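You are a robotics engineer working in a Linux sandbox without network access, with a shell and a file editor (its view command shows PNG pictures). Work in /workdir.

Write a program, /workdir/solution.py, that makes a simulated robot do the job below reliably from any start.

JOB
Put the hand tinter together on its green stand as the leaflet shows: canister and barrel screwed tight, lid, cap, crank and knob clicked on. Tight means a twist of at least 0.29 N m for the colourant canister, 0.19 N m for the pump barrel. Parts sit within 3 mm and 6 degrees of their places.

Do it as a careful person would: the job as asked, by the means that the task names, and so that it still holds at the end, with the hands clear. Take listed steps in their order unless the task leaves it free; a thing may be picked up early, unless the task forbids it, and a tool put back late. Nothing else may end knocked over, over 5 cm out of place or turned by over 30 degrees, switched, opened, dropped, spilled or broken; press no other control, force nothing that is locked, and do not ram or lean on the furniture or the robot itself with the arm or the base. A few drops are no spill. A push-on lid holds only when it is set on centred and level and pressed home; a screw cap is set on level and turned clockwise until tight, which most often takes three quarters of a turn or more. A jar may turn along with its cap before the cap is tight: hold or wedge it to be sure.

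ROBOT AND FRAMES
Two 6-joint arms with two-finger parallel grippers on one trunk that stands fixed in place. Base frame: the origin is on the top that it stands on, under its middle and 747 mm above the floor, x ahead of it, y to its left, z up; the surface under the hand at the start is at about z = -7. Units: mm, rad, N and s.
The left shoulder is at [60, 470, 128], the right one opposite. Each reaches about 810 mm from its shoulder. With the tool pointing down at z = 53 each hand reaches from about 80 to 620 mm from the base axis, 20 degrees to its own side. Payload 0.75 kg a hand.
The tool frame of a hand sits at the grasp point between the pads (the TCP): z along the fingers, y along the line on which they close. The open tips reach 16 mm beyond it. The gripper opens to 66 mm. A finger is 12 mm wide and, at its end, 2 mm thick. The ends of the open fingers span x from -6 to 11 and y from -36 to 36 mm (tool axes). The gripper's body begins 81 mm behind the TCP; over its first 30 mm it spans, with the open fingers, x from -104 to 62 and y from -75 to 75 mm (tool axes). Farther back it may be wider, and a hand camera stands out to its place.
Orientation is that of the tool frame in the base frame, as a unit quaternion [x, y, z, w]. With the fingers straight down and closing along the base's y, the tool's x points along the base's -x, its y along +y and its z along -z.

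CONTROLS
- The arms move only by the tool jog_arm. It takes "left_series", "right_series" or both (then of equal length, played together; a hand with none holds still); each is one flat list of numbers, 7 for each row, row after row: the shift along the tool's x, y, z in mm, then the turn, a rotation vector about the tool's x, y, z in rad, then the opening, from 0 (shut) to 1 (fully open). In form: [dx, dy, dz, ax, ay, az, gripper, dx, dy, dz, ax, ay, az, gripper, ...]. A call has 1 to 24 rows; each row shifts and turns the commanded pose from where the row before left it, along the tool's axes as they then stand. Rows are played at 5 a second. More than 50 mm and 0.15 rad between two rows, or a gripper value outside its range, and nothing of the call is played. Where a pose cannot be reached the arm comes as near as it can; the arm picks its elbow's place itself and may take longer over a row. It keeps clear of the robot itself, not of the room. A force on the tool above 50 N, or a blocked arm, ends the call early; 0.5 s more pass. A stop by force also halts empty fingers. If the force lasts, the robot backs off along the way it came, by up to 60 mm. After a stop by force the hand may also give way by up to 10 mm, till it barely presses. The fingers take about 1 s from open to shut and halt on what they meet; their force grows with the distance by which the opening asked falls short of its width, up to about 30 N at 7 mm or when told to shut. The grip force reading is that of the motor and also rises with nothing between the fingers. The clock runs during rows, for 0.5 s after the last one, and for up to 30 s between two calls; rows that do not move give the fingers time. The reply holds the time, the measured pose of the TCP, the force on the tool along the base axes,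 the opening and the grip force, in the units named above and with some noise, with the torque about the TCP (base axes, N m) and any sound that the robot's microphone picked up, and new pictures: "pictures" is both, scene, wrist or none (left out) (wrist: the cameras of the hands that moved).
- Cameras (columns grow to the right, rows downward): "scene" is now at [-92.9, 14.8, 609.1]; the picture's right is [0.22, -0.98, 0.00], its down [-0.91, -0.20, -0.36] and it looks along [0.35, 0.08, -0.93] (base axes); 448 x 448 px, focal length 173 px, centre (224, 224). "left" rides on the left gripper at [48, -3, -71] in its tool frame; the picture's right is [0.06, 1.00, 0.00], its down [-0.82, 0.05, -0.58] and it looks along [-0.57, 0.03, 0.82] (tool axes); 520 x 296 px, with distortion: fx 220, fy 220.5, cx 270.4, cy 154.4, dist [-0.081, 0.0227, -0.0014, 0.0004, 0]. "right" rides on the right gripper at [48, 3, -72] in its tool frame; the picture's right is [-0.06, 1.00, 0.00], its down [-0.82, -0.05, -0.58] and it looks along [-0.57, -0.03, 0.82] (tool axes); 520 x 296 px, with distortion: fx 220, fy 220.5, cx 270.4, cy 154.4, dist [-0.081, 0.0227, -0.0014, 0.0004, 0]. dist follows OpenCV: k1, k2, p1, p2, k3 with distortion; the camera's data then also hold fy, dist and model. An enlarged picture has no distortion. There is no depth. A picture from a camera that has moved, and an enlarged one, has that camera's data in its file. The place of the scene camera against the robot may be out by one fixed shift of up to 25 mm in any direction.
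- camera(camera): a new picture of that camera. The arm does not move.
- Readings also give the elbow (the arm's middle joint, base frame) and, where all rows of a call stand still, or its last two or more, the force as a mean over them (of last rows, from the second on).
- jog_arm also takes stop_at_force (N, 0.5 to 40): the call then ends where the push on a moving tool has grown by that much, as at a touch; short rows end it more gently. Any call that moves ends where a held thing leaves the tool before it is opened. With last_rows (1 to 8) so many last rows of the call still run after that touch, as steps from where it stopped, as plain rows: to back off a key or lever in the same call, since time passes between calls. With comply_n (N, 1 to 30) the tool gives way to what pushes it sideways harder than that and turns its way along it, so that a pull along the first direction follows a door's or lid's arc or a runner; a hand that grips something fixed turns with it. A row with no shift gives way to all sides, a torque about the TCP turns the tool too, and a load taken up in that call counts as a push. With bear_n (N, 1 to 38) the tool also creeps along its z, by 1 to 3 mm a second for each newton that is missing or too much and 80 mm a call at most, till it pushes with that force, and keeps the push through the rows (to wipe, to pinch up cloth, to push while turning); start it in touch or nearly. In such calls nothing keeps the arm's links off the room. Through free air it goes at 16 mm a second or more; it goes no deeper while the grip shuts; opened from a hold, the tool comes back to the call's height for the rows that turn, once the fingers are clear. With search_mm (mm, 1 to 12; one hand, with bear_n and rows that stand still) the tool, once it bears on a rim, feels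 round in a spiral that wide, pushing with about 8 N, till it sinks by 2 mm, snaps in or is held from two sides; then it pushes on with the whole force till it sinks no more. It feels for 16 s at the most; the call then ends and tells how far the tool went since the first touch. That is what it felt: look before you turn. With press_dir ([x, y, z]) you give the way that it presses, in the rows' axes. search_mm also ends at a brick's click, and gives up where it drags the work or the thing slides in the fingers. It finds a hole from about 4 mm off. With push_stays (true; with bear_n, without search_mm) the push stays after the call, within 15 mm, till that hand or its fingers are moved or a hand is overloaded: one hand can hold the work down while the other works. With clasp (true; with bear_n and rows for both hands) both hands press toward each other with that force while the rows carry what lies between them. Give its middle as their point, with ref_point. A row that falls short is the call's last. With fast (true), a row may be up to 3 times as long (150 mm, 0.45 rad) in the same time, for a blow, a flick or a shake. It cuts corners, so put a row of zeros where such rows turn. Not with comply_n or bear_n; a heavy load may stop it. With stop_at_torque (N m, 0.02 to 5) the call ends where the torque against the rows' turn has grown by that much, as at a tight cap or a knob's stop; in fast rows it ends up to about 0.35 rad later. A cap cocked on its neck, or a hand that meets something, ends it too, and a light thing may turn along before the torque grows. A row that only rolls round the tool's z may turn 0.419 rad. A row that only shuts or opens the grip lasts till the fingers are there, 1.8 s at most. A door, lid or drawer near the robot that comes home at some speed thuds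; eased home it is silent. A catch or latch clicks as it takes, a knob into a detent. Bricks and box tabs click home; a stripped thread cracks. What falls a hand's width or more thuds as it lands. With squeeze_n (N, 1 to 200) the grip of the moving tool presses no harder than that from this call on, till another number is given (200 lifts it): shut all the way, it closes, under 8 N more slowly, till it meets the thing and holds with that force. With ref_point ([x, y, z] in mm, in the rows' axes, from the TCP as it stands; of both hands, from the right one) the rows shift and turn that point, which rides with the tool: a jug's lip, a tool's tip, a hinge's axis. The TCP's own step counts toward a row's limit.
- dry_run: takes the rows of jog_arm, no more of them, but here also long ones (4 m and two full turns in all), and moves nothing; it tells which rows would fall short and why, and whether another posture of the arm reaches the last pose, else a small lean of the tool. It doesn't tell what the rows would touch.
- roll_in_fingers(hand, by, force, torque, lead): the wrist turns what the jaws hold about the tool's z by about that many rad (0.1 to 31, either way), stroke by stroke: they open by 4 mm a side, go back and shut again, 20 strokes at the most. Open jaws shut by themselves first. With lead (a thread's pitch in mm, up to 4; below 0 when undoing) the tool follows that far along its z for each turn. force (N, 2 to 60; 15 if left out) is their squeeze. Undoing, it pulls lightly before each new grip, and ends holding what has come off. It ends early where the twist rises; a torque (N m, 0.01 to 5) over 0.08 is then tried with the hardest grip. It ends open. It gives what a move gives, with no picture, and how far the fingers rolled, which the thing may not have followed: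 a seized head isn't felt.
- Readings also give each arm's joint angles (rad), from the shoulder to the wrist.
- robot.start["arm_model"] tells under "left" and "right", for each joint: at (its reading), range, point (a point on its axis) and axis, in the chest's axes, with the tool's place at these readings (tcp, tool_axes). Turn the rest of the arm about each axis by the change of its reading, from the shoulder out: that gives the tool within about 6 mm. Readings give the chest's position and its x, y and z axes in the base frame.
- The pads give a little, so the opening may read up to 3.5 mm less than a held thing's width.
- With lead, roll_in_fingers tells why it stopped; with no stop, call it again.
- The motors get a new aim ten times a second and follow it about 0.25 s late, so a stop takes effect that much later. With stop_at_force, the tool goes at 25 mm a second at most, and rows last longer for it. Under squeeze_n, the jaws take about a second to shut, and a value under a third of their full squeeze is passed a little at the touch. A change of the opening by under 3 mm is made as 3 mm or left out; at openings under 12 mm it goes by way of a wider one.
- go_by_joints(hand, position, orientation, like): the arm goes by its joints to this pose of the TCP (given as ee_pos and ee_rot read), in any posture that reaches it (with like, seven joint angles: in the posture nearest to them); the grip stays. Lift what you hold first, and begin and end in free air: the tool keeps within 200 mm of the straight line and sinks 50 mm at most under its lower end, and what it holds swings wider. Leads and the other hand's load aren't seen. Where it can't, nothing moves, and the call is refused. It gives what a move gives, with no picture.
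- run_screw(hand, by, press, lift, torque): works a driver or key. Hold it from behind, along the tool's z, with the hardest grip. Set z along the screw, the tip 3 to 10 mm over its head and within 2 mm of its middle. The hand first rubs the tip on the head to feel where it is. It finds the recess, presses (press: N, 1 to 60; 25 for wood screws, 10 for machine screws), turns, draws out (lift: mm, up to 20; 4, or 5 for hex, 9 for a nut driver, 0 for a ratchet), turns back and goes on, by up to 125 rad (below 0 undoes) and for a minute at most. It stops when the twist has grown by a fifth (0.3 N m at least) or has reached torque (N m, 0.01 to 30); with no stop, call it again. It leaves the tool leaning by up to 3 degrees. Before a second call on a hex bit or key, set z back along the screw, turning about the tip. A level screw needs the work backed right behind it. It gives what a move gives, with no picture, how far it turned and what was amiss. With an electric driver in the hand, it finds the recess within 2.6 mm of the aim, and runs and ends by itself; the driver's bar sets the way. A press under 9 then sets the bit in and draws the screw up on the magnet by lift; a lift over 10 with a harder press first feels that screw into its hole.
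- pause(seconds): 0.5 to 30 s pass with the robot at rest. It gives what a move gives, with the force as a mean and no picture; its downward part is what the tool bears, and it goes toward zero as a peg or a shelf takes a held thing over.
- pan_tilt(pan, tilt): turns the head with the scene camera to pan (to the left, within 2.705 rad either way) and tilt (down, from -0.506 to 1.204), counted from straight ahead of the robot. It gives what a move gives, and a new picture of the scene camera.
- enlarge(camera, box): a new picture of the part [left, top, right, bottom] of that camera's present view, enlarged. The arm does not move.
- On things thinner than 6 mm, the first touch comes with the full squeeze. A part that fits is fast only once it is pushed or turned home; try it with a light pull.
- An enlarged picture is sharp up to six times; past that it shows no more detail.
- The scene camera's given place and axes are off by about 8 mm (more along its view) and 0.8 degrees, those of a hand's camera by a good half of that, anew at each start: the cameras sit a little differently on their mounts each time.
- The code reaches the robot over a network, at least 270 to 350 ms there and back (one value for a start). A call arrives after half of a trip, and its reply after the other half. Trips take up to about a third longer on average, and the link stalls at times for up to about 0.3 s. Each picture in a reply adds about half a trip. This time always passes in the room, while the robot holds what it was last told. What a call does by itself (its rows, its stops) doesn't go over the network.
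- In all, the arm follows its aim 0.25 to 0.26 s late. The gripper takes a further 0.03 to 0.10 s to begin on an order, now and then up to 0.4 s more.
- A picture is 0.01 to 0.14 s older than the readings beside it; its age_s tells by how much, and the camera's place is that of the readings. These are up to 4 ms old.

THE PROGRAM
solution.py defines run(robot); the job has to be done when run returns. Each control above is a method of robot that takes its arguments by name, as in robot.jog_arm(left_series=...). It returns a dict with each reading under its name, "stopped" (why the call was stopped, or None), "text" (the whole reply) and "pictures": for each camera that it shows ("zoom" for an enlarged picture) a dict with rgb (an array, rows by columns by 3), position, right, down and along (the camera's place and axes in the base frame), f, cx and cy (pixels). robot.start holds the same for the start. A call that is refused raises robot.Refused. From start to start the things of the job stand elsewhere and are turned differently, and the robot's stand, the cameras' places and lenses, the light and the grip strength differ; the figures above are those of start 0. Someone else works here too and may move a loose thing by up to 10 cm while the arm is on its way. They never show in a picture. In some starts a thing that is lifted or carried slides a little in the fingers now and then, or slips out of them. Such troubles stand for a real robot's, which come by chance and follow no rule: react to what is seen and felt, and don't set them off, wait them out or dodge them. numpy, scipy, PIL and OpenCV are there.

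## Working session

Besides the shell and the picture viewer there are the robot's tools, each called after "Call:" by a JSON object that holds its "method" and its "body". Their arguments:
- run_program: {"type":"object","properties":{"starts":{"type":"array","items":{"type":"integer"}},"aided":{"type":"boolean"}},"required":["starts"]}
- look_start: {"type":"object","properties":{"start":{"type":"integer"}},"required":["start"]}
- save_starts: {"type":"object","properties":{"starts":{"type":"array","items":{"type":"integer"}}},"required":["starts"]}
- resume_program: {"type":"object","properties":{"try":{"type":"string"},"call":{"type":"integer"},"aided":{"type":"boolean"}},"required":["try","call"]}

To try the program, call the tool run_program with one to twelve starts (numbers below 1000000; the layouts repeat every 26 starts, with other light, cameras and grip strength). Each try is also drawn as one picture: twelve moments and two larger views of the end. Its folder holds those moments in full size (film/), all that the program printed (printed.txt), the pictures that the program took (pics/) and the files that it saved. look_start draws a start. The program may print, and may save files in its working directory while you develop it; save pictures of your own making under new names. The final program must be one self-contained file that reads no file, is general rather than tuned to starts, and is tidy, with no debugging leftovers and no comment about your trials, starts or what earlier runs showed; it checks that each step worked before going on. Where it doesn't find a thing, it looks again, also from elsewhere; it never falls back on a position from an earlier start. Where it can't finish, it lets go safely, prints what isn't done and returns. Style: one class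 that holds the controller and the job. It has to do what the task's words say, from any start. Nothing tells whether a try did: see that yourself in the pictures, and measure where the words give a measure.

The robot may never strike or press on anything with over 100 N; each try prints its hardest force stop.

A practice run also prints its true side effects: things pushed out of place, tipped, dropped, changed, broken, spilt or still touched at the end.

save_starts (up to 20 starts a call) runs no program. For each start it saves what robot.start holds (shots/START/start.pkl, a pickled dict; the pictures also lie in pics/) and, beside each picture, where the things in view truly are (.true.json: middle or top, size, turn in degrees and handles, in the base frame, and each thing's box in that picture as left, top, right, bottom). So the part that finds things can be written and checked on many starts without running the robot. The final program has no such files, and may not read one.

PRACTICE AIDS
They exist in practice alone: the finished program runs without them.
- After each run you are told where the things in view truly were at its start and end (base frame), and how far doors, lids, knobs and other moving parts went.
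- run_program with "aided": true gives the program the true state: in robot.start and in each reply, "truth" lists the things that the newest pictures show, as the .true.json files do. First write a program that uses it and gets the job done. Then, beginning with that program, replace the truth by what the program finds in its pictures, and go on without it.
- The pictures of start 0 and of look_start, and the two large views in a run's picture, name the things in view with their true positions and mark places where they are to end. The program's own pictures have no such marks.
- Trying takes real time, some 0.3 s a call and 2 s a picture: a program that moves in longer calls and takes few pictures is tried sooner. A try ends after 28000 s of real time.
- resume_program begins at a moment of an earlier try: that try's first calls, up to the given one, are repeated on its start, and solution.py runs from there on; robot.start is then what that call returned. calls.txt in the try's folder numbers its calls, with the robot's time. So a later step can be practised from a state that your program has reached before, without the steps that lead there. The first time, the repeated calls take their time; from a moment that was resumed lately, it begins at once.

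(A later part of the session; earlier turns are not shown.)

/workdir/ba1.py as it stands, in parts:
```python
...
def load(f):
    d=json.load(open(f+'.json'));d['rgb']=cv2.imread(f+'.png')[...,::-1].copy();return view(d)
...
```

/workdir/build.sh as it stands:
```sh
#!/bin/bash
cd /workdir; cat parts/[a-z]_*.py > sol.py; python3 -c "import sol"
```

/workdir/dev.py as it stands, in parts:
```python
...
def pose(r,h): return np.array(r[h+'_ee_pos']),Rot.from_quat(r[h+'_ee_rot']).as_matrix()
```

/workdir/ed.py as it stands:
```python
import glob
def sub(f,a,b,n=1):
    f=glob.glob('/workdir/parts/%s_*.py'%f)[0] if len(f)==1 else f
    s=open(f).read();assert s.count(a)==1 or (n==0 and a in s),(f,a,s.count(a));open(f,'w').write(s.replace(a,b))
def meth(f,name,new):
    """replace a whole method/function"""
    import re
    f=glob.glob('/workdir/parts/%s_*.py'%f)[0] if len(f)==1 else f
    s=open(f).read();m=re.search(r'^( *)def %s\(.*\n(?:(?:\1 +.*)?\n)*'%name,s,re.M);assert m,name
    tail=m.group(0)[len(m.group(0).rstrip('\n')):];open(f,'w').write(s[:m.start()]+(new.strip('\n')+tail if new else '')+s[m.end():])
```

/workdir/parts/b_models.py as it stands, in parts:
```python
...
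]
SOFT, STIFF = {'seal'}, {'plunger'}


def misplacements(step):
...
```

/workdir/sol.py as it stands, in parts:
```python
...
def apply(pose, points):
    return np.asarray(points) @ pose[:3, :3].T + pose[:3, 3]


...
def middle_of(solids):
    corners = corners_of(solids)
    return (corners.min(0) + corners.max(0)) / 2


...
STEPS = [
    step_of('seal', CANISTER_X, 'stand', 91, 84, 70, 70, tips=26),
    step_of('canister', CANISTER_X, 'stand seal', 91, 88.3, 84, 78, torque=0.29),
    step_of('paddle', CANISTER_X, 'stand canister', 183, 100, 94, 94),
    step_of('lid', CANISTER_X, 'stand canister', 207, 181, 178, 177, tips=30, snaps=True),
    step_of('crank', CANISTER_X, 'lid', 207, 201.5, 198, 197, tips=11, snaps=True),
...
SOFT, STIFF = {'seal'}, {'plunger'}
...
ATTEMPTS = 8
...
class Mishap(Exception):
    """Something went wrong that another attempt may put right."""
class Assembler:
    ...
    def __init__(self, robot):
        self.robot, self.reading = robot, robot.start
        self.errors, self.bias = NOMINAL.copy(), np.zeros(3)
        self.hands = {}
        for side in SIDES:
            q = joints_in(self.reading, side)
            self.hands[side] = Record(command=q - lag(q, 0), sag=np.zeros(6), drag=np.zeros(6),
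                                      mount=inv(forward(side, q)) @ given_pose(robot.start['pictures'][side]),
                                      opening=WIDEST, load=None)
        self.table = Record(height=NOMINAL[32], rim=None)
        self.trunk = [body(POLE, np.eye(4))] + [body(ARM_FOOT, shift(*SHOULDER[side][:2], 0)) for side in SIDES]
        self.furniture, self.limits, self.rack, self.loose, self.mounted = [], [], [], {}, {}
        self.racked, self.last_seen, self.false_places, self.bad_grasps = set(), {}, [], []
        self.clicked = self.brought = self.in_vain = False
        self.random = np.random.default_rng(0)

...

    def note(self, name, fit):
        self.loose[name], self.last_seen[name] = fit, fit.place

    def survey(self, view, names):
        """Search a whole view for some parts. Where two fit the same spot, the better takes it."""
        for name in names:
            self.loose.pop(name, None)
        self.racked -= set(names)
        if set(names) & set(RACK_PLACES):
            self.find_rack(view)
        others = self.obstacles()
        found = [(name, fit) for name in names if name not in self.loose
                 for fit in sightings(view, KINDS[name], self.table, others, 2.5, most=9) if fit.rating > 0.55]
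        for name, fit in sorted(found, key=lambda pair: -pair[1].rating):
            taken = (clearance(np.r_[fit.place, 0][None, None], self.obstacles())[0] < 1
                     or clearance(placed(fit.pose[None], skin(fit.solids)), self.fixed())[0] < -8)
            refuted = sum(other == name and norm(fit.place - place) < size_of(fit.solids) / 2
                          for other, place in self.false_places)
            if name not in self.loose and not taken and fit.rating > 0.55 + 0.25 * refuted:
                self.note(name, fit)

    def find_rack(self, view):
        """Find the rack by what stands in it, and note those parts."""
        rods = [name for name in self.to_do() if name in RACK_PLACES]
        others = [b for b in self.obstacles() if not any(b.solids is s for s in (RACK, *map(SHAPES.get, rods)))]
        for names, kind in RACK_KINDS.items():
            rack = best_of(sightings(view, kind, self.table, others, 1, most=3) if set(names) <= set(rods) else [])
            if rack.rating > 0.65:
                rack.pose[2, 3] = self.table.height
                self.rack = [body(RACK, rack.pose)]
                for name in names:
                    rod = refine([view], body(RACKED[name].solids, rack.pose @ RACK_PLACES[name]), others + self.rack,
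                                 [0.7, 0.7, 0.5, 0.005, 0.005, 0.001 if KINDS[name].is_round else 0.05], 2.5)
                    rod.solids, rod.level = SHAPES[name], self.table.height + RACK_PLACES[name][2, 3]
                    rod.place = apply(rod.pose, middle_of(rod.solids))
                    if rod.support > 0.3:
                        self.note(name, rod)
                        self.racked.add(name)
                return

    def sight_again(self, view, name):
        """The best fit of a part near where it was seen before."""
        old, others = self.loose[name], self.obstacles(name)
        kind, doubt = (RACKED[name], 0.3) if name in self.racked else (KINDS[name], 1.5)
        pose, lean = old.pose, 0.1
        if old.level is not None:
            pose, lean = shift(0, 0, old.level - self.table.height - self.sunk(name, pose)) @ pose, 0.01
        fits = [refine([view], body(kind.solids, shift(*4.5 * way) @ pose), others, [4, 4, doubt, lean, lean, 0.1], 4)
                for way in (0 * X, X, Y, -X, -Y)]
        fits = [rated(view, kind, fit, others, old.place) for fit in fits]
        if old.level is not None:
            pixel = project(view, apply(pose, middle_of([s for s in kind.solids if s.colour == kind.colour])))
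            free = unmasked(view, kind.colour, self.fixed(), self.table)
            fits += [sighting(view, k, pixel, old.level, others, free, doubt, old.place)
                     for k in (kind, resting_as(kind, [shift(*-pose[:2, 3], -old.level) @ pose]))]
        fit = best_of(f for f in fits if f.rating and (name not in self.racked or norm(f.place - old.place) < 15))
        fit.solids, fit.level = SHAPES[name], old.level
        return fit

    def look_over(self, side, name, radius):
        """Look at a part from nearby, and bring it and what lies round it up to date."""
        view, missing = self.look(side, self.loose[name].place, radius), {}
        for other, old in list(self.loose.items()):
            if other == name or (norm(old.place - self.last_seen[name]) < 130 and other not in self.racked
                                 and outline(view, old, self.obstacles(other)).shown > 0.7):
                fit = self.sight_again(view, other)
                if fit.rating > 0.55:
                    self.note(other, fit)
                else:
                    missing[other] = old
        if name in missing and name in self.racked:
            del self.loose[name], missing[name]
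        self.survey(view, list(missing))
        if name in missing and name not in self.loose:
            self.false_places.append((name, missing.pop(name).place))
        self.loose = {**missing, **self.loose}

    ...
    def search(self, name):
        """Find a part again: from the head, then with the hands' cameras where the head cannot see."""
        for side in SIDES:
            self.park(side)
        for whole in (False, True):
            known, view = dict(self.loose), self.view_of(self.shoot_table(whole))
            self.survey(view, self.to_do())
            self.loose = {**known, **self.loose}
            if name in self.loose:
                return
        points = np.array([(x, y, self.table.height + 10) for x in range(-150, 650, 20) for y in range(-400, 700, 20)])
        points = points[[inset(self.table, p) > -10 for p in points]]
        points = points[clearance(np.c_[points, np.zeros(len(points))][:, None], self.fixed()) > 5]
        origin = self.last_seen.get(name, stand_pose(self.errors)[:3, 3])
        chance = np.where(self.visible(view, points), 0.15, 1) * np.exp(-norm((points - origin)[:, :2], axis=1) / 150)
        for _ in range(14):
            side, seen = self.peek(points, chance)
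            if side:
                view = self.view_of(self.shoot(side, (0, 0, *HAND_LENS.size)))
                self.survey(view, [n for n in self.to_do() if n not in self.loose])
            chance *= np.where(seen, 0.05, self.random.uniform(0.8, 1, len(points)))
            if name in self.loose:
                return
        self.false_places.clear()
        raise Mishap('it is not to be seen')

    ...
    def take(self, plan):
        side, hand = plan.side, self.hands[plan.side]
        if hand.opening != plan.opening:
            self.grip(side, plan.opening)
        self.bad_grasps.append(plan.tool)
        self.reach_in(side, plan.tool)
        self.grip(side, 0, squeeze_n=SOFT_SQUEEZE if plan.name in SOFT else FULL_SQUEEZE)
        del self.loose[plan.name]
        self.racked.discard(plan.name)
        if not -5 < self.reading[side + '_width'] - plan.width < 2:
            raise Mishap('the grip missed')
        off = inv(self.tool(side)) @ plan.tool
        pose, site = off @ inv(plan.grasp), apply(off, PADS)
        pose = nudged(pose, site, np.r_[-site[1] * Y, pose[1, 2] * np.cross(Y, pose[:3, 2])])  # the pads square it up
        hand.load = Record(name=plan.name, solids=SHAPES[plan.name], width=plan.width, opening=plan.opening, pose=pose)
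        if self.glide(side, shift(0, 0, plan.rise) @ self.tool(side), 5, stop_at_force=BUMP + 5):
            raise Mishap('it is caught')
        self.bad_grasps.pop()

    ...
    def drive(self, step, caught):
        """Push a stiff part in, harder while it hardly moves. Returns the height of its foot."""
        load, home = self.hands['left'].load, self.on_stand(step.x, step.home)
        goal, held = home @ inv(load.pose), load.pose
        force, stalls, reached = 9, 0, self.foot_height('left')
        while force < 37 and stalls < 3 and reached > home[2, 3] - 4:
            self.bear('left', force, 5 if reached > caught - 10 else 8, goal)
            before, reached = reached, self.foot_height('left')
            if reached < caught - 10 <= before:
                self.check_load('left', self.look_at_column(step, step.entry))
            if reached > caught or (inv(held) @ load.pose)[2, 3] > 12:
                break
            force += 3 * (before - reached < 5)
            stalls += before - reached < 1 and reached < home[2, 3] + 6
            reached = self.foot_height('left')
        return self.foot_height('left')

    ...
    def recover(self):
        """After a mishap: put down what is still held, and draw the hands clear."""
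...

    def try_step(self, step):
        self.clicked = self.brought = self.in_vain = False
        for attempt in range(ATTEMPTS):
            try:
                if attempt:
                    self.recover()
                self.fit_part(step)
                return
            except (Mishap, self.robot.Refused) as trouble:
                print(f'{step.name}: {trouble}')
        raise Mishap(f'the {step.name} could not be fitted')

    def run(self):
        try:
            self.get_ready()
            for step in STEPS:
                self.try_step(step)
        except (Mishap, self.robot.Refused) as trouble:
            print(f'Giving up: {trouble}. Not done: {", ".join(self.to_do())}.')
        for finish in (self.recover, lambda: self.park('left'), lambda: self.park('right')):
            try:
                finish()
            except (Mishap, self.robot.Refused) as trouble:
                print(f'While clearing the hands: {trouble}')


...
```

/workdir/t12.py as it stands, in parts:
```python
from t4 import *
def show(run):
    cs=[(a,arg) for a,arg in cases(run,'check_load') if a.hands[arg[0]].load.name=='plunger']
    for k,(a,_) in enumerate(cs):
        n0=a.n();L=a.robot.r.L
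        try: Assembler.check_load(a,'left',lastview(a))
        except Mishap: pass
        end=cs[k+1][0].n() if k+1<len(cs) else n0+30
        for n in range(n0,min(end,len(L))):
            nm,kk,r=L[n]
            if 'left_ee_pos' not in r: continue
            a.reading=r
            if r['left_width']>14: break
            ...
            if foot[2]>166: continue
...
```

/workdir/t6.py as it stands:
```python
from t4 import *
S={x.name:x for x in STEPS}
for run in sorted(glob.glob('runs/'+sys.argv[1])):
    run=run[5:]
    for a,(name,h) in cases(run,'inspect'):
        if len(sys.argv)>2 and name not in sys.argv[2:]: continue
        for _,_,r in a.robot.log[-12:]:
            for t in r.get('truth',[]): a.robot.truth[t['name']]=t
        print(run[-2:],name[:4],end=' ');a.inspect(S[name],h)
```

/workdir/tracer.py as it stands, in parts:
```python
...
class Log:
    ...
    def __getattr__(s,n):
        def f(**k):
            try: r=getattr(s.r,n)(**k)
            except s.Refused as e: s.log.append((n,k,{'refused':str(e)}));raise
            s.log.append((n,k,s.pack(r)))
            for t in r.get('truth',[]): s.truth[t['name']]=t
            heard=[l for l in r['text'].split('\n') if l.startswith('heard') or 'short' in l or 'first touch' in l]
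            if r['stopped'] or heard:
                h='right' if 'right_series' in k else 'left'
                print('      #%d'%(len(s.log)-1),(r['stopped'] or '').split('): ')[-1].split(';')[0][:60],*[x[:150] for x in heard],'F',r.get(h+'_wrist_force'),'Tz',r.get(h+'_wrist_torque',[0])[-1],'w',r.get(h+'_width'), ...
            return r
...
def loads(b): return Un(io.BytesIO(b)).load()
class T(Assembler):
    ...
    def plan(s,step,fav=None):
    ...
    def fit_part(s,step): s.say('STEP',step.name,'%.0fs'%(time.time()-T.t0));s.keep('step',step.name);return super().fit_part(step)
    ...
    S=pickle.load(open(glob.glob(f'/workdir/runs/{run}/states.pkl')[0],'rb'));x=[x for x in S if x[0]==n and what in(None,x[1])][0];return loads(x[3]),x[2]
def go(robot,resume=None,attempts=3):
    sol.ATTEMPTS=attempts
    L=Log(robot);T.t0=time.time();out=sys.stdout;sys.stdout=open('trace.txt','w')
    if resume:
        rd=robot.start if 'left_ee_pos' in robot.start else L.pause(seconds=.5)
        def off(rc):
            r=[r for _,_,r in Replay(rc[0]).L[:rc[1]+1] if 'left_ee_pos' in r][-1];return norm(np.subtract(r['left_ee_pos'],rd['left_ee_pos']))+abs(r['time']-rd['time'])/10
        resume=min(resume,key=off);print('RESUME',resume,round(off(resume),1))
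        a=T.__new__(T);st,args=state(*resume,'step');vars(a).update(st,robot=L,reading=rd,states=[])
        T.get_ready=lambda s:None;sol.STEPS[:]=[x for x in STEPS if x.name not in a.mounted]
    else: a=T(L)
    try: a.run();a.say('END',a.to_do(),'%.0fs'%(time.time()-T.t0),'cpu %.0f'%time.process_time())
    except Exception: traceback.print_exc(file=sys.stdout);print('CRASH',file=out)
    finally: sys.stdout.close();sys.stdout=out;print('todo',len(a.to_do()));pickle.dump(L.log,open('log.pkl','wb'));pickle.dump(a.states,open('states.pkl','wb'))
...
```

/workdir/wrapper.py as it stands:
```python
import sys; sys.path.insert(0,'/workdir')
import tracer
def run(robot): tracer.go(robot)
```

```bash
cd /workdir && cat > /tmp/e.py <<'E'
from ed import *
sub('h',"while force < 37 and stalls < 3 and reached > home[2, 3] - 4:","while force < 37 and reached > home[2, 3] - 4 + 5 * stalls:")
meth('h','try_step','''
    def try_step(self, step):
        """Carry out a step. If it was done before, make sure that it still holds."""
        self.clicked = self.brought = self.mounted.pop(step.name, None) is not None
        self.in_vain = False
        for attempt in range(ATTEMPTS):
            try:
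                if attempt:
                    self.recover()
                self.fit_part(step)
                return
            except (Mishap, self.robot.Refused) as trouble:
                print(f'{step.name}: {trouble}')
        raise Mishap(f'the {step.name} could not be fitted')
''')
sub('h',"""            for step in STEPS:
                self.try_step(step)""","""            for step in STEPS + [step for step in STEPS if step.name in EXPOSED]:
                self.try_step(step)""")
sub('b',"SOFT, STIFF = {'seal'}, {'plunger'}\n","SOFT, STIFF = {'seal'}, {'plunger'}\nEXPOSED = {'crank'}  # later work could turn it\n")
sub('/workdir/tracer.py',"or 'short' in l or","or ('short' in l and (n!='dry_run' or 'body' in l)) or")
E
./py /tmp/e.py; ./build.sh; grep -n -E "plunger" runs/041_start10/trace.txt | head -8 | cut -c1-220; cat > /tmp/d.py <<'E'
from t4 import *
S=pickle.load(open('runs/041_start10/states.pkl','rb'));last=None
for n,w,args,b in S:
    st=loads(b);p=st['loose'].get('plunger');k=p and (p.place.round().tolist(),round(p.pose[2,2],1),'plunger' in st['racked'],round(getattr(p,'rating',-1),2))
    if k!=last and n<660: print(n,w,args,k)
    last=k
E
./py /tmp/d.py
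```

```text
6:  61 t174 survey scene {'seal': 1.05, 'canister': 1.15, 'paddle': 0.74, 'lid': 0.97, 'crank': 0.98, 'valve': None, 'barrel': None, 'plunger': 0.74, 'cap': 1.12, 'collar': 1.04, 'knob': 1.06}
21: 106 t278 survey scene {'canister': 1.2, 'paddle': 0.72, 'lid': 0.97, 'crank': 0.98, 'valve': None, 'barrel': None, 'plunger': 0.73, 'cap': 1.12, 'collar': 1.05, 'knob': 1.06}
75: 335 t707 survey scene {'valve': None, 'barrel': 0.57, 'plunger': 0.7, 'cap': 1.12, 'collar': 0.99, 'knob': 1.06}
76: 350 t707 survey scene {'valve': 1.04, 'barrel': None, 'plunger': 0.57, 'cap': 1.1, 'collar': 1.0, 'knob': 1.03}
123: 640 t1216 STEP plunger 1402s
125: 646 t1230 survey left {'plunger': None}
126: 646 t1230   look plunger LOST
127: 646 t1230 search plunger
61 step ('seal',) ([378.0, -75.0, 49.0], np.float64(1.0), True, -1)
350 survey (['valve', 'barrel', 'plunger', 'cap', 'collar', 'knob'],) ([379.0, -75.0, 49.0], np.float64(1.0), True, -1)
350 plan ('valve',) ([545.0, 386.0, 1.0], np.float64(-0.1), False, np.float64(0.57))
646 search ('plunger',) None
653 plan ('plunger',) ([379.0, -75.0, 49.0], np.float64(1.0), True, -1)
657 plan ('plunger',) ([377.0, -74.0, 49.0], np.float64(1.0), True, np.float64(1.18))
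659 plan ('plunger',) ([377.0, -74.0, 49.0], np.float64(1.0), True, np.float64(1.04))
```

```bash
cd /workdir && grep -n "racked" parts/*.py t*.py tracer.py | cut -c1-150 && cat > /tmp/e.py <<'E'
from ed import *
sub('f',"self.racked, self.last_seen, self.false_places, self.bad_grasps = set(), {}, [], []","self.last_seen, self.false_places, self.bad_grasps = {}, [], []")
sub('h',"        self.racked.discard(plan.name)\n","")
sub('g',"        self.racked -= set(names)\n","")
sub('g',"""                    rod.place = apply(rod.pose, middle_of(rod.solids))
""","""                    rod.place, rod.rating = apply(rod.pose, middle_of(rod.solids)), rack.rating
""")
sub('g',"                        self.racked.add(name)\n","")
sub('g',"if name in self.racked else","if self.racked(name) else")
sub('g',"(name not in self.racked or","(not self.racked(name) or")
sub('g',"and other not in self.racked","and not self.racked(other)")
sub('g',"and name in self.racked:","and self.racked(name):")
sub('g',"""    def note(self""","""    def racked(self, name):
        return self.loose[name].level is not None and self.loose[name].level > self.table.height + 1

    def note(self""")
sub('g',"""            self.loose = {**known, **self.loose}
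""","""            self.loose = {**self.loose, **known, **{n: fit for n, fit in self.loose.items() if fit.rating > 0.75}}
""")
E
./py /tmp/e.py; ./build.sh; cp wrapper.py solution.py; sed -i 's/attempts=3/attempts=4/' tracer.py; python3 -m pyflakes sol.py
```

```text
parts/f_control.py:77:        self.racked, self.last_seen, self.false_places, self.bad_grasps = set(), {}, [], []
parts/g_seeing.py:141:        self.racked -= set(names)
parts/g_seeing.py:171:                        self.racked.add(name)
parts/g_seeing.py:177:        kind, doubt = (RACKED[name], 0.3) if name in self.racked else (KINDS[name], 1.5)
parts/g_seeing.py:189:        fit = best_of(f for f in fits if f.rating and (name not in self.racked or norm(f.place - old.place) < 15))
parts/g_seeing.py:197:            if other == name or (norm(old.place - self.last_seen[name]) < 130 and other not in self.racked
parts/g_seeing.py:204:        if name in missing and name in self.racked:
parts/h_job.py:135:        self.racked.discard(plan.name)
t2.py:3:    a,_=at(run,n,'step');a.racked=set();out=[]
t3.py:3:a,_=at('040_start8',36,'step');a.racked=set()
t8.py:8:        if name in a.racked: a.loose[name].level=a.table.height+4
python3.13: No module named pyflakes
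```

Call:
{"method": "run_program", "body": {"starts": [5,6,9,12,26,27,28,29,30,33,34,37], "aided": true}}

```text
start 5: the program ran to its end; ended at 1771 s after 978 calls; force stops 0; side effects: none; picture: runs/044_start5/film.png
truly, at the start (base frame, mm): canister seal middle [146.0, 361.0, 1.0], turned -84.0 degrees; stirring paddle middle [312.0, 16.0, 57.0], turned -76.0 degrees; pump plunger middle [328.0, -47.0, 54.0], turned -76.0 degrees; dose collar middle [424.0, -175.0, 4.0], turned 47.0 degrees; colourant canister middle [275.0, 461.0, 25.0], turned 55.0 degrees; canister lid middle [315.0, 144.0, 5.0], turned -112.0 degrees; stirring crank middle [290.0, 334.0, 6.0], turned -104.0 degrees; pump barrel middle [441.0, 24.0, 14.0], turned -118.0 degrees; barrel cap middle [19.0, 163.0, 5.0], turned -18.0 degrees; plunger knob middle [223.0, -12.0, 10.0], turned 92.0 degrees; leaflet middle [523.0, 342.0, 129.0], turned -80.0 degrees; teal t-shirt middle [427.0, -362.0, 29.0], its own corners (two of the hem, then the upper outer ends) [[352.0, -387.0, -2.0], [419.0, -360.0, -2.0], [499.0, -446.0, -2.0], [355.0, -302.0, -2.0]], the middle of its top edge [514.0, -364.0, 2.0], 20% lying open
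truly, at the end (base frame, mm): stirring paddle middle [167.0, 180.0, 148.0], turned -75.0 degrees; pump plunger middle [188.0, 98.0, 148.0], turned -151.0 degrees; dose collar middle [188.0, 98.0, 180.0], turned 135.0 degrees; colourant canister middle [167.0, 181.0, 127.0], turned 9.0 degrees; canister lid middle [167.0, 181.0, 182.0], turned -157.0 degrees; stirring crank middle [171.0, 166.0, 207.0], turned -75.0 degrees; pump barrel middle [188.0, 98.0, 114.0], turned 0.0 degrees; barrel cap middle [188.0, 98.0, 164.0], turned 10.0 degrees; plunger knob middle [188.0, 98.0, 204.0], turned 77.0 degrees; teal t-shirt middle [427.0, -362.0, 29.0], its own corners (two of the hem, then the upper outer ends) [[352.0, -387.0, -2.0], [419.0, -360.0, -2.0], [499.0, -446.0, -2.0], [355.0, -302.0, -2.0]], the middle of its top edge [514.0, -364.0, 2.0], 20% lying open; leaflet middle [523.0, 342.0, 129.0], turned -80.0 degrees
todo 0

start 6: the simulator could not run this start; take another

start 9: the program ran to its end; ended at 1178 s after 544 calls; force stops 0; side effects: none; picture: runs/044_start9/film.png
truly, at the start (base frame, mm): canister seal middle [367.0, 266.0, -5.0], turned 7.0 degrees; stirring paddle middle [352.0, -5.0, 52.0], turned -92.0 degrees; pump valve middle [404.0, 202.0, 3.0], turned 74.0 degrees; pump plunger middle [350.0, -70.0, 48.0], turned -92.0 degrees; dose collar middle [76.0, -70.0, -2.0], turned -143.0 degrees; colourant canister middle [107.0, 180.0, 19.0], turned 91.0 degrees; canister lid middle [142.0, 308.0, 0.0], turned -145.0 degrees; stirring crank middle [348.0, 159.0, 0.0], turned -154.0 degrees; pump barrel middle [438.0, -118.0, 8.0], turned 105.0 degrees; barrel cap middle [257.0, -195.0, 0.0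], turned 94.0 degrees; plunger knob middle [422.0, 47.0, 4.0], turned -147.0 degrees; teal t-shirt middle [359.0, -401.0, 23.0], its own corners (two of the hem, then the upper outer ends) [[279.0, -404.0, -7.0], [352.0, -397.0, -8.0], [405.0, -501.0, -8.0], [306.0, -323.0, -8.0]], the middle of its top edge [442.0, -426.0, -4.0], 20% lying open; leaflet middle [588.0, -617.0, 124.0], turned -92.0 degrees
truly, at the end (base frame, mm): canister seal middle [258.0, 192.0, 65.0], turned 7.0 degrees; stirring paddle middle [257.0, 192.0, 143.0], turned -91.0 degrees; pump valve middle [258.0, 117.0, 59.0], turned -97.0 degrees; pump plunger middle [350.0, -70.0, 48.0], turned -92.0 degrees; dose collar middle [76.0, -70.0, -2.0], turned -143.0 degrees; colourant canister middle [257.0, 193.0, 122.0], turned -80.0 degrees; canister lid middle [257.0, 193.0, 177.0], turned -88.0 degrees; stirring crank middle [257.0, 177.0, 202.0], turned -93.0 degrees; pump barrel middle [438.0, -118.0, 8.0], turned 105.0 degrees; barrel cap middle [257.0, -195.0, 0.0], turned 94.0 degrees; plunger knob middle [422.0, 47.0, 4.0], turned -147.0 degrees; teal t-shirt middle [359.0, -401.0, 23.0], its own corners (two of the hem, then the upper outer ends) [[279.0, -404.0, -7.0], [352.0, -397.0, -8.0], [405.0, -501.0, -8.0], [306.0, -323.0, -8.0]], the middle of its top edge [442.0, -426.0, -4.0], 20% lying open; leaflet middle [588.0, -617.0, 124.0], turned -92.0 degrees
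todo 6

start 12: the program ran to its end; ended at 480 s after 192 calls; force stops 0; side effects: none; picture: runs/044_start12/film.png
truly, at the start (base frame, mm): canister seal middle [101.0, 231.0, -2.0], turned 116.0 degrees; stirring paddle middle [372.0, 64.0, 55.0], turned -93.0 degrees; pump plunger middle [369.0, -1.0, 51.0], turned -93.0 degrees; dose collar middle [176.0, 178.0, 1.0], turned -146.0 degrees; colourant canister middle [441.0, 231.0, 22.0], turned -88.0 degrees; canister lid middle [153.0, 316.0, 3.0], turned -166.0 degrees; stirring crank middle [371.0, 392.0, 3.0], turned -26.0 degrees; pump barrel middle [377.0, -136.0, 12.0], turned 127.0 degrees; barrel cap middle [439.0, -59.0, 3.0], turned -3.0 degrees; plunger knob middle [256.0, -133.0, 7.0], turned -1.0 degrees; teal t-shirt middle [370.0, -332.0, 26.0], its own corners (two of the hem, then the upper outer ends) [[291.0, -333.0, -4.0], [363.0, -328.0, -4.0], [414.0, -433.0, -5.0], [319.0, -253.0, -5.0]], the middle of its top edge [453.0, -359.0, -1.0], 20% lying open; leaflet middle [595.0, -553.0, 127.0], turned -93.0 degrees; leaflet middle [619.0, 144.0, 127.0], turned -88.0 degrees
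truly, at the end (base frame, mm): canister seal middle [284.0, 261.0, 83.0], turned 129.0 degrees; stirring paddle middle [372.0, 64.0, 55.0], turned -93.0 degrees; pump plunger middle [369.0, -1.0, 51.0], turned -93.0 degrees; dose collar middle [176.0, 178.0, 1.0], turned -146.0 degrees; colourant canister middle [441.0, 231.0, 22.0], turned -88.0 degrees; canister lid middle [153.0, 316.0, 3.0], turned -166.0 degrees; stirring crank middle [371.0, 392.0, 3.0], turned -26.0 degrees; pump barrel middle [377.0, -136.0, 12.0], turned 127.0 degrees; barrel cap middle [439.0, -59.0, 3.0], turned -3.0 degrees; plunger knob middle [256.0, -133.0, 7.0], turned -1.0 degrees; teal t-shirt middle [370.0, -332.0, 26.0], its own corners (two of the hem, then the upper outer ends) [[291.0, -333.0, -4.0], [363.0, -328.0, -4.0], [414.0, -433.0, -5.0], [319.0, -253.0, -5.0]], the middle of its top edge [453.0, -359.0, -1.0], 20% lying open; leaflet middle [595.0, -553.0, 127.0], turned -93.0 degrees
todo 11

start 26: the program ran to its end; ended at 1756 s after 924 calls; force stops 0; side effects: none; picture: runs/044_start26/film.png
truly, at the start (base frame, mm): canister seal middle [108.0, 219.0, -3.0], turned 175.0 degrees; stirring paddle middle [330.0, 59.0, 53.0], turned -94.0 degrees; pump plunger middle [326.0, -6.0, 50.0], turned -94.0 degrees; dose collar middle [431.0, 124.0, 0.0], turned -102.0 degrees; colourant canister middle [74.0, 133.0, 21.0], turned 30.0 degrees; canister lid middle [403.0, 389.0, 1.0], turned -79.0 degrees; stirring crank middle [167.0, 374.0, 1.0], turned -125.0 degrees; pump barrel middle [218.0, -86.0, 10.0], turned -91.0 degrees; barrel cap middle [145.0, 1.0, 1.0], turned 88.0 degrees; plunger knob middle [315.0, 148.0, 6.0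], turned 84.0 degrees; leaflet middle [544.0, -561.0, 125.0], turned -94.0 degrees; teal t-shirt middle [323.0, -337.0, 24.0], its own corners (two of the hem, then the upper outer ends) [[244.0, -337.0, -6.0], [316.0, -333.0, -6.0], [366.0, -439.0, -6.0], [273.0, -257.0, -6.0]], the middle of its top edge [405.0, -365.0, -3.0], 20% lying open; leaflet middle [600.0, 272.0, 125.0], turned -95.0 degrees
truly, at the end (base frame, mm): stirring paddle middle [243.0, 259.0, 144.0], turned -94.0 degrees; pump plunger middle [237.0, 174.0, 144.0], turned -96.0 degrees; dose collar middle [237.0, 174.0, 176.0], turned -91.0 degrees; colourant canister middle [243.0, 260.0, 123.0], turned 65.0 degrees; canister lid middle [243.0, 260.0, 178.0], turned -97.0 degrees; stirring crank middle [241.0, 244.0, 203.0], turned -94.0 degrees; pump barrel middle [237.0, 175.0, 110.0], turned -154.0 degrees; barrel cap middle [237.0, 175.0, 160.0], turned 130.0 degrees; plunger knob middle [237.0, 174.0, 200.0], turned 97.0 degrees; teal t-shirt middle [323.0, -337.0, 24.0], its own corners (two of the hem, then the upper outer ends) [[244.0, -337.0, -6.0], [316.0, -333.0, -6.0], [366.0, -439.0, -6.0], [273.0, -257.0, -6.0]], the middle of its top edge [405.0, -365.0, -3.0], 20% lying open; leaflet middle [544.0, -561.0, 125.0], turned -94.0 degrees
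todo 0

start 27: the program ran to its end; ended at 1600 s after 860 calls; force stops 0; side effects: none; picture: runs/044_start27/film.png
truly, at the start (base frame, mm): canister seal middle [215.0, -12.0, -1.0], turned -115.0 degrees; stirring paddle middle [278.0, -32.0, 55.0], turned -92.0 degrees; pump plunger middle [276.0, -97.0, 52.0], turned -92.0 degrees; dose collar middle [87.0, -14.0, 2.0], turned -140.0 degrees; colourant canister middle [29.0, 147.0, 23.0], turned 32.0 degrees; canister lid middle [317.0, 224.0, 3.0], turned -56.0 degrees; stirring crank middle [285.0, 418.0, 4.0], turned -166.0 degrees; pump barrel middle [201.0, -214.0, 12.0], turned -28.0 degrees; barrel cap middle [4.0, -204.0, 3.0], turned -88.0 degrees; plunger knob middle [240.0, 260.0, 8.0], turned 140.0 degrees; leaflet middle [566.0, 14.0, 128.0], turned -92.0 degrees; teal t-shirt middle [282.0, -428.0, 27.0], its own corners (two of the hem, then the upper outer ends) [[203.0, -430.0, -4.0], [275.0, -423.0, -4.0], [327.0, -528.0, -4.0], [230.0, -349.0, -4.0]], the middle of its top edge [365.0, -453.0, 0.0], 20% lying open
truly, at the end (base frame, mm): stirring paddle middle [185.0, 166.0, 146.0], turned -91.0 degrees; pump plunger middle [183.0, 82.0, 146.0], turned -81.0 degrees; dose collar middle [182.0, 82.0, 178.0], turned 126.0 degrees; colourant canister middle [185.0, 167.0, 125.0], turned 15.0 degrees; canister lid middle [185.0, 167.0, 180.0], turned -57.0 degrees; stirring crank middle [185.0, 151.0, 205.0], turned -92.0 degrees; pump barrel middle [182.0, 82.0, 113.0], turned -11.0 degrees; barrel cap middle [182.0, 82.0, 163.0], turned -121.0 degrees; plunger knob middle [183.0, 81.0, 202.0], turned 169.0 degrees; teal t-shirt middle [282.0,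 -428.0, 27.0], its own corners (two of the hem, then the upper outer ends) [[203.0, -430.0, -4.0], [275.0, -423.0, -4.0], [327.0, -528.0, -4.0], [230.0, -349.0, -4.0]], the middle of its top edge [365.0, -453.0, 0.0], 20% lying open; leaflet middle [510.0, -646.0, 128.0], turned -92.0 degrees
todo 0

start 28: the program ran to its end; ended at 1728 s after 948 calls; force stops 0; side effects: none; picture: runs/044_start28/film.png
truly, at the start (base frame, mm): canister seal middle [50.0, 167.0, -1.0], turned -43.0 degrees; stirring paddle middle [311.0, -15.0, 56.0], turned -85.0 degrees; pump valve middle [311.0, 130.0, 7.0], turned -164.0 degrees; pump plunger middle [316.0, -80.0, 52.0], turned -85.0 degrees; dose collar middle [209.0, -8.0, 2.0], turned 0.0 degrees; colourant canister middle [389.0, 286.0, 23.0], turned 170.0 degrees; canister lid middle [93.0, 336.0, 4.0], turned 68.0 degrees; stirring crank middle [206.0, 360.0, 4.0], turned -82.0 degrees; pump barrel middle [410.0, -138.0, 12.0], turned 117.0 degrees; barrel cap middle [264.0, 286.0, 4.0], turned 163.0 degrees; plunger knob middle [133.0, 15.0, 8.0], turned 133.0 degrees; teal t-shirt middle [362.0, -408.0, 27.0], its own corners (two of the hem, then the upper outer ends) [[283.0, -419.0, -3.0], [354.0, -404.0, -3.0], [419.0, -502.0, -4.0], [301.0, -336.0, -4.0]], the middle of its top edge [447.0, -423.0, 0.0], 20% lying open; leaflet middle [614.0, -597.0, 128.0], turned -85.0 degrees; leaflet middle [596.0, 115.0, 128.0], turned -87.0 degrees
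truly, at the end (base frame, mm): stirring paddle middle [195.0, 171.0, 147.0], turned -85.0 degrees; pump valve middle [202.0, 86.0, 78.0], turned 98.0 degrees; pump plunger middle [202.0, 86.0, 146.0], turned 10.0 degrees; dose collar middle [202.0, 86.0, 178.0], turned -39.0 degrees; colourant canister middle [195.0, 171.0, 126.0], turned 177.0 degrees; canister lid middle [195.0, 171.0, 181.0], turned 74.0 degrees; stirring crank middle [196.0, 155.0, 206.0], turned -86.0 degrees; pump barrel middle [202.0, 86.0, 113.0], turned -131.0 degrees; barrel cap middle [202.0, 86.0, 163.0], turned -176.0 degrees; plunger knob middle [202.0, 86.0, 202.0], turned -131.0 degrees; teal t-shirt middle [362.0, -408.0, 27.0], its own corners (two of the hem, then the upper outer ends) [[283.0, -419.0, -3.0], [354.0, -404.0, -3.0], [419.0, -502.0, -4.0], [301.0, -336.0, -4.0]], the middle of its top edge [447.0, -423.0, 0.0], 20% lying open
todo 0

start 29: the simulator could not run this start; take another

start 30: the program ran to its end; ended at 1727 s after 937 calls; force stops 0; side effects: none; picture: runs/044_start30/film.png
truly, at the start (base frame, mm): canister seal middle [16.0, 180.0, -1.0], turned 164.0 degrees; stirring paddle middle [300.0, 12.0, 56.0], turned -76.0 degrees; pump valve middle [279.0, 130.0, 7.0], turned 98.0 degrees; pump plunger middle [315.0, -51.0, 52.0], turned -76.0 degrees; dose collar middle [81.0, 157.0, 2.0], turned -14.0 degrees; colourant canister middle [233.0, 297.0, 23.0], turned 21.0 degrees; canister lid middle [309.0, 210.0, 4.0], turned 29.0 degrees; stirring crank middle [226.0, 392.0, 4.0], turned -62.0 degrees; pump barrel middle [104.0, -247.0, 12.0], turned 127.0 degrees; barrel cap middle [400.0, 43.0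, 4.0], turned 92.0 degrees; plunger knob middle [409.0, -59.0, 8.0], turned 167.0 degrees; leaflet middle [552.0, 176.0, 128.0], turned -75.0 degrees; teal t-shirt middle [412.0, -368.0, 27.0], its own corners (two of the hem, then the upper outer ends) [[336.0, -391.0, -3.0], [404.0, -366.0, -3.0], [483.0, -452.0, -4.0], [340.0, -306.0, -4.0]], the middle of its top edge [498.0, -370.0, 0.0], 20% lying open
truly, at the end (base frame, mm): stirring paddle middle [156.0, 177.0, 147.0], turned -75.0 degrees; pump valve middle [176.0, 95.0, 78.0], turned 67.0 degrees; pump plunger middle [176.0, 95.0, 146.0], turned -151.0 degrees; dose collar middle [176.0, 95.0, 178.0], turned -150.0 degrees; colourant canister middle [156.0, 178.0, 126.0], turned 26.0 degrees; canister lid middle [156.0, 178.0, 181.0], turned -17.0 degrees; stirring crank middle [159.0, 162.0, 206.0], turned -77.0 degrees; pump barrel middle [176.0, 95.0, 113.0], turned -91.0 degrees; barrel cap middle [176.0, 95.0, 163.0], turned 105.0 degrees; plunger knob middle [176.0, 95.0, 202.0], turned -166.0 degrees; teal t-shirt middle [412.0, -368.0, 27.0], its own corners (two of the hem, then the upper outer ends) [[336.0, -391.0, -3.0], [404.0, -366.0, -3.0], [483.0, -452.0, -4.0], [340.0, -306.0, -4.0]], the middle of its top edge [498.0, -370.0, 0.0], 20% lying open
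todo 0

start 33: the program did not end by itself; ended at 207 s after 76 calls; force stops 0; side effects: tinter seal is still touched; picture: runs/044_start33/film.png
truly, at the start (base frame, mm): canister seal middle [280.0, 365.0, -3.0], turned 78.0 degrees; stirring paddle middle [362.0, 74.0, 53.0], turned -84.0 degrees; pump plunger middle [368.0, 9.0, 50.0], turned -84.0 degrees; dose collar middle [106.0, -116.0, 0.0], turned 92.0 degrees; colourant canister middle [266.0, 508.0, 21.0], turned 175.0 degrees; canister lid middle [42.0, 306.0, 1.0], turned 112.0 degrees; stirring crank middle [362.0, 276.0, 1.0], turned 140.0 degrees; pump barrel middle [226.0, 18.0, 10.0], turned -142.0 degrees; barrel cap middle [165.0, -81.0, 1.0], turned -136.0 degrees; plunger knob middle [427.0, 105.0, 6.0], turned 60.0 degrees; teal t-shirt middle [418.0, -318.0, 24.0], its own corners (two of the hem, then the upper outer ends) [[340.0, -330.0, -6.0], [411.0, -315.0, -6.0], [477.0, -411.0, -6.0], [356.0, -247.0, -6.0]], the middle of its top edge [504.0, -332.0, -2.0], 20% lying open; leaflet middle [673.0, -503.0, 125.0], turned -84.0 degrees; leaflet middle [622.0, 286.0, 125.0], turned -87.0 degrees
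truly, at the end (base frame, mm): canister seal middle [280.0, 367.0, 110.0], turned 77.0 degrees; stirring paddle middle [362.0, 74.0, 53.0], turned -84.0 degrees; pump plunger middle [368.0, 9.0, 50.0], turned -84.0 degrees; dose collar middle [106.0, -116.0, 0.0], turned 92.0 degrees; colourant canister middle [266.0, 508.0, 21.0], turned 175.0 degrees; canister lid middle [42.0, 306.0, 1.0], turned 112.0 degrees; stirring crank middle [362.0, 276.0, 1.0], turned 140.0 degrees; pump barrel middle [226.0, 18.0, 10.0], turned -142.0 degrees; barrel cap middle [165.0, -81.0, 1.0], turned -136.0 degrees; plunger knob middle [427.0, 105.0, 6.0], turned 60.0 degrees; leaflet middle [622.0, 286.0, 125.0], turned -87.0 degrees; teal t-shirt middle [418.0, -318.0, 24.0], its own corners (two of the hem, then the upper outer ends) [[340.0, -330.0, -6.0], [411.0, -315.0, -6.0], [477.0, -411.0, -6.0], [356.0, -247.0, -6.0]], the middle of its top edge [504.0, -332.0, -2.0], 20% lying open

start 34: the program ran to its end; ended at 1812 s after 981 calls; force stops 0; side effects: none; picture: runs/044_start34/film.png
truly, at the start (base frame, mm): canister seal middle [123.0, 131.0, -4.0], turned 170.0 degrees; stirring paddle middle [339.0, -43.0, 52.0], turned -95.0 degrees; pump valve middle [250.0, -111.0, 4.0], turned 94.0 degrees; pump plunger middle [333.0, -108.0, 49.0], turned -95.0 degrees; dose collar middle [270.0, -232.0, -1.0], turned 83.0 degrees; colourant canister middle [62.0, 271.0, 20.0], turned 39.0 degrees; canister lid middle [304.0, 306.0, 0.0], turned 134.0 degrees; stirring crank middle [351.0, 93.0, 1.0], turned 53.0 degrees; pump barrel middle [122.0, -37.0, 9.0], turned -106.0 degrees; barrel cap middle [420.0, 148.0, 0.0], turned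 25.0 degrees; plunger knob middle [373.0, 23.0, 5.0], turned 120.0 degrees; leaflet middle [601.0, 96.0, 124.0], turned -108.0 degrees; teal t-shirt middle [323.0, -439.0, 24.0], its own corners (two of the hem, then the upper outer ends) [[244.0, -437.0, -7.0], [316.0, -434.0, -7.0], [363.0, -541.0, -7.0], [275.0, -358.0, -7.0]], the middle of its top edge [404.0, -468.0, -3.0], 20% lying open
truly, at the end (base frame, mm): stirring paddle middle [256.0, 159.0, 143.0], turned -92.0 degrees; pump plunger middle [249.0, 75.0, 143.0], turned -50.0 degrees; dose collar middle [249.0, 75.0, 175.0], turned 133.0 degrees; colourant canister middle [256.0, 160.0, 122.0], turned 98.0 degrees; canister lid middle [256.0, 160.0, 177.0], turned 145.0 degrees; stirring crank middle [255.0, 144.0, 202.0], turned -95.0 degrees; pump barrel middle [249.0, 75.0, 109.0], turned 25.0 degrees; barrel cap middle [249.0, 75.0, 159.0], turned 22.0 degrees; plunger knob middle [249.0, 75.0, 199.0], turned 84.0 degrees; teal t-shirt middle [323.0, -439.0, 24.0], its own corners (two of the hem, then the upper outer ends) [[244.0, -437.0, -7.0], [316.0, -434.0, -7.0], [363.0, -541.0, -7.0], [275.0, -358.0, -7.0]], the middle of its top edge [404.0, -468.0, -3.0], 20% lying open; leaflet middle [539.0, -668.0, 124.0], turned -95.0 degrees
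todo 0

start 37: the program ran to its end; ended at 1617 s after 873 calls; force stops 0; side effects: none; picture: runs/044_start37/film.png
truly, at the start (base frame, mm): canister seal middle [398.0, 290.0, 3.0], turned 154.0 degrees; stirring paddle middle [363.0, -26.0, 59.0], turned -96.0 degrees; pump valve middle [373.0, 38.0, 11.0], turned 70.0 degrees; pump plunger middle [356.0, -91.0, 56.0], turned -96.0 degrees; dose collar middle [452.0, 141.0, 6.0], turned -110.0 degrees; colourant canister middle [181.0, 23.0, 27.0], turned 103.0 degrees; canister lid middle [340.0, 452.0, 7.0], turned 115.0 degrees; stirring crank middle [195.0, 375.0, 8.0], turned 118.0 degrees; pump barrel middle [251.0, -110.0, 16.0], turned -128.0 degrees; barrel cap middle [204.0, 289.0, 7.0], turned -21.0 degrees; plunger knob middle [388.0, 172.0, 12.0], turned -139.0 degrees; teal t-shirt middle [338.0, -422.0, 31.0], its own corners (two of the hem, then the upper outer ends) [[259.0, -418.0, 0.0], [331.0, -417.0, 0.0], [376.0, -525.0, 0.0], [292.0, -339.0, 0.0]], the middle of its top edge [419.0, -453.0, 4.0], 20% lying open; leaflet middle [550.0, -655.0, 131.0], turned -96.0 degrees; leaflet middle [612.0, 58.0, 131.0], turned -102.0 degrees
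truly, at the end (base frame, mm): canister seal middle [285.0, 178.0, 73.0], turned 152.0 degrees; stirring paddle middle [284.0, 178.0, 150.0], turned -94.0 degrees; pump valve middle [275.0, 94.0, 82.0], turned -145.0 degrees; pump plunger middle [276.0, 93.0, 150.0], turned -57.0 degrees; dose collar middle [275.0, 94.0, 182.0], turned -109.0 degrees; colourant canister middle [284.0, 178.0, 129.0], turned 37.0 degrees; canister lid middle [284.0, 178.0, 184.0], turned 110.0 degrees; stirring crank middle [282.0, 163.0, 209.0], turned -98.0 degrees; pump barrel middle [275.0, 94.0, 116.0], turned 41.0 degrees; barrel cap middle [275.0, 94.0, 166.0], turned 38.0 degrees; plunger knob middle [276.0, 93.0, 206.0], turned -130.0 degrees; teal t-shirt middle [338.0, -422.0, 31.0], its own corners (two of the hem, then the upper outer ends) [[259.0, -418.0, 0.0], [331.0, -417.0, 0.0], [376.0, -525.0, 0.0], [292.0, -339.0, 0.0]], the middle of its top edge [419.0, -453.0, 4.0], 20% lying open; leaflet middle [550.0, -655.0, 131.0], turned -96.0 degrees
todo 0
```

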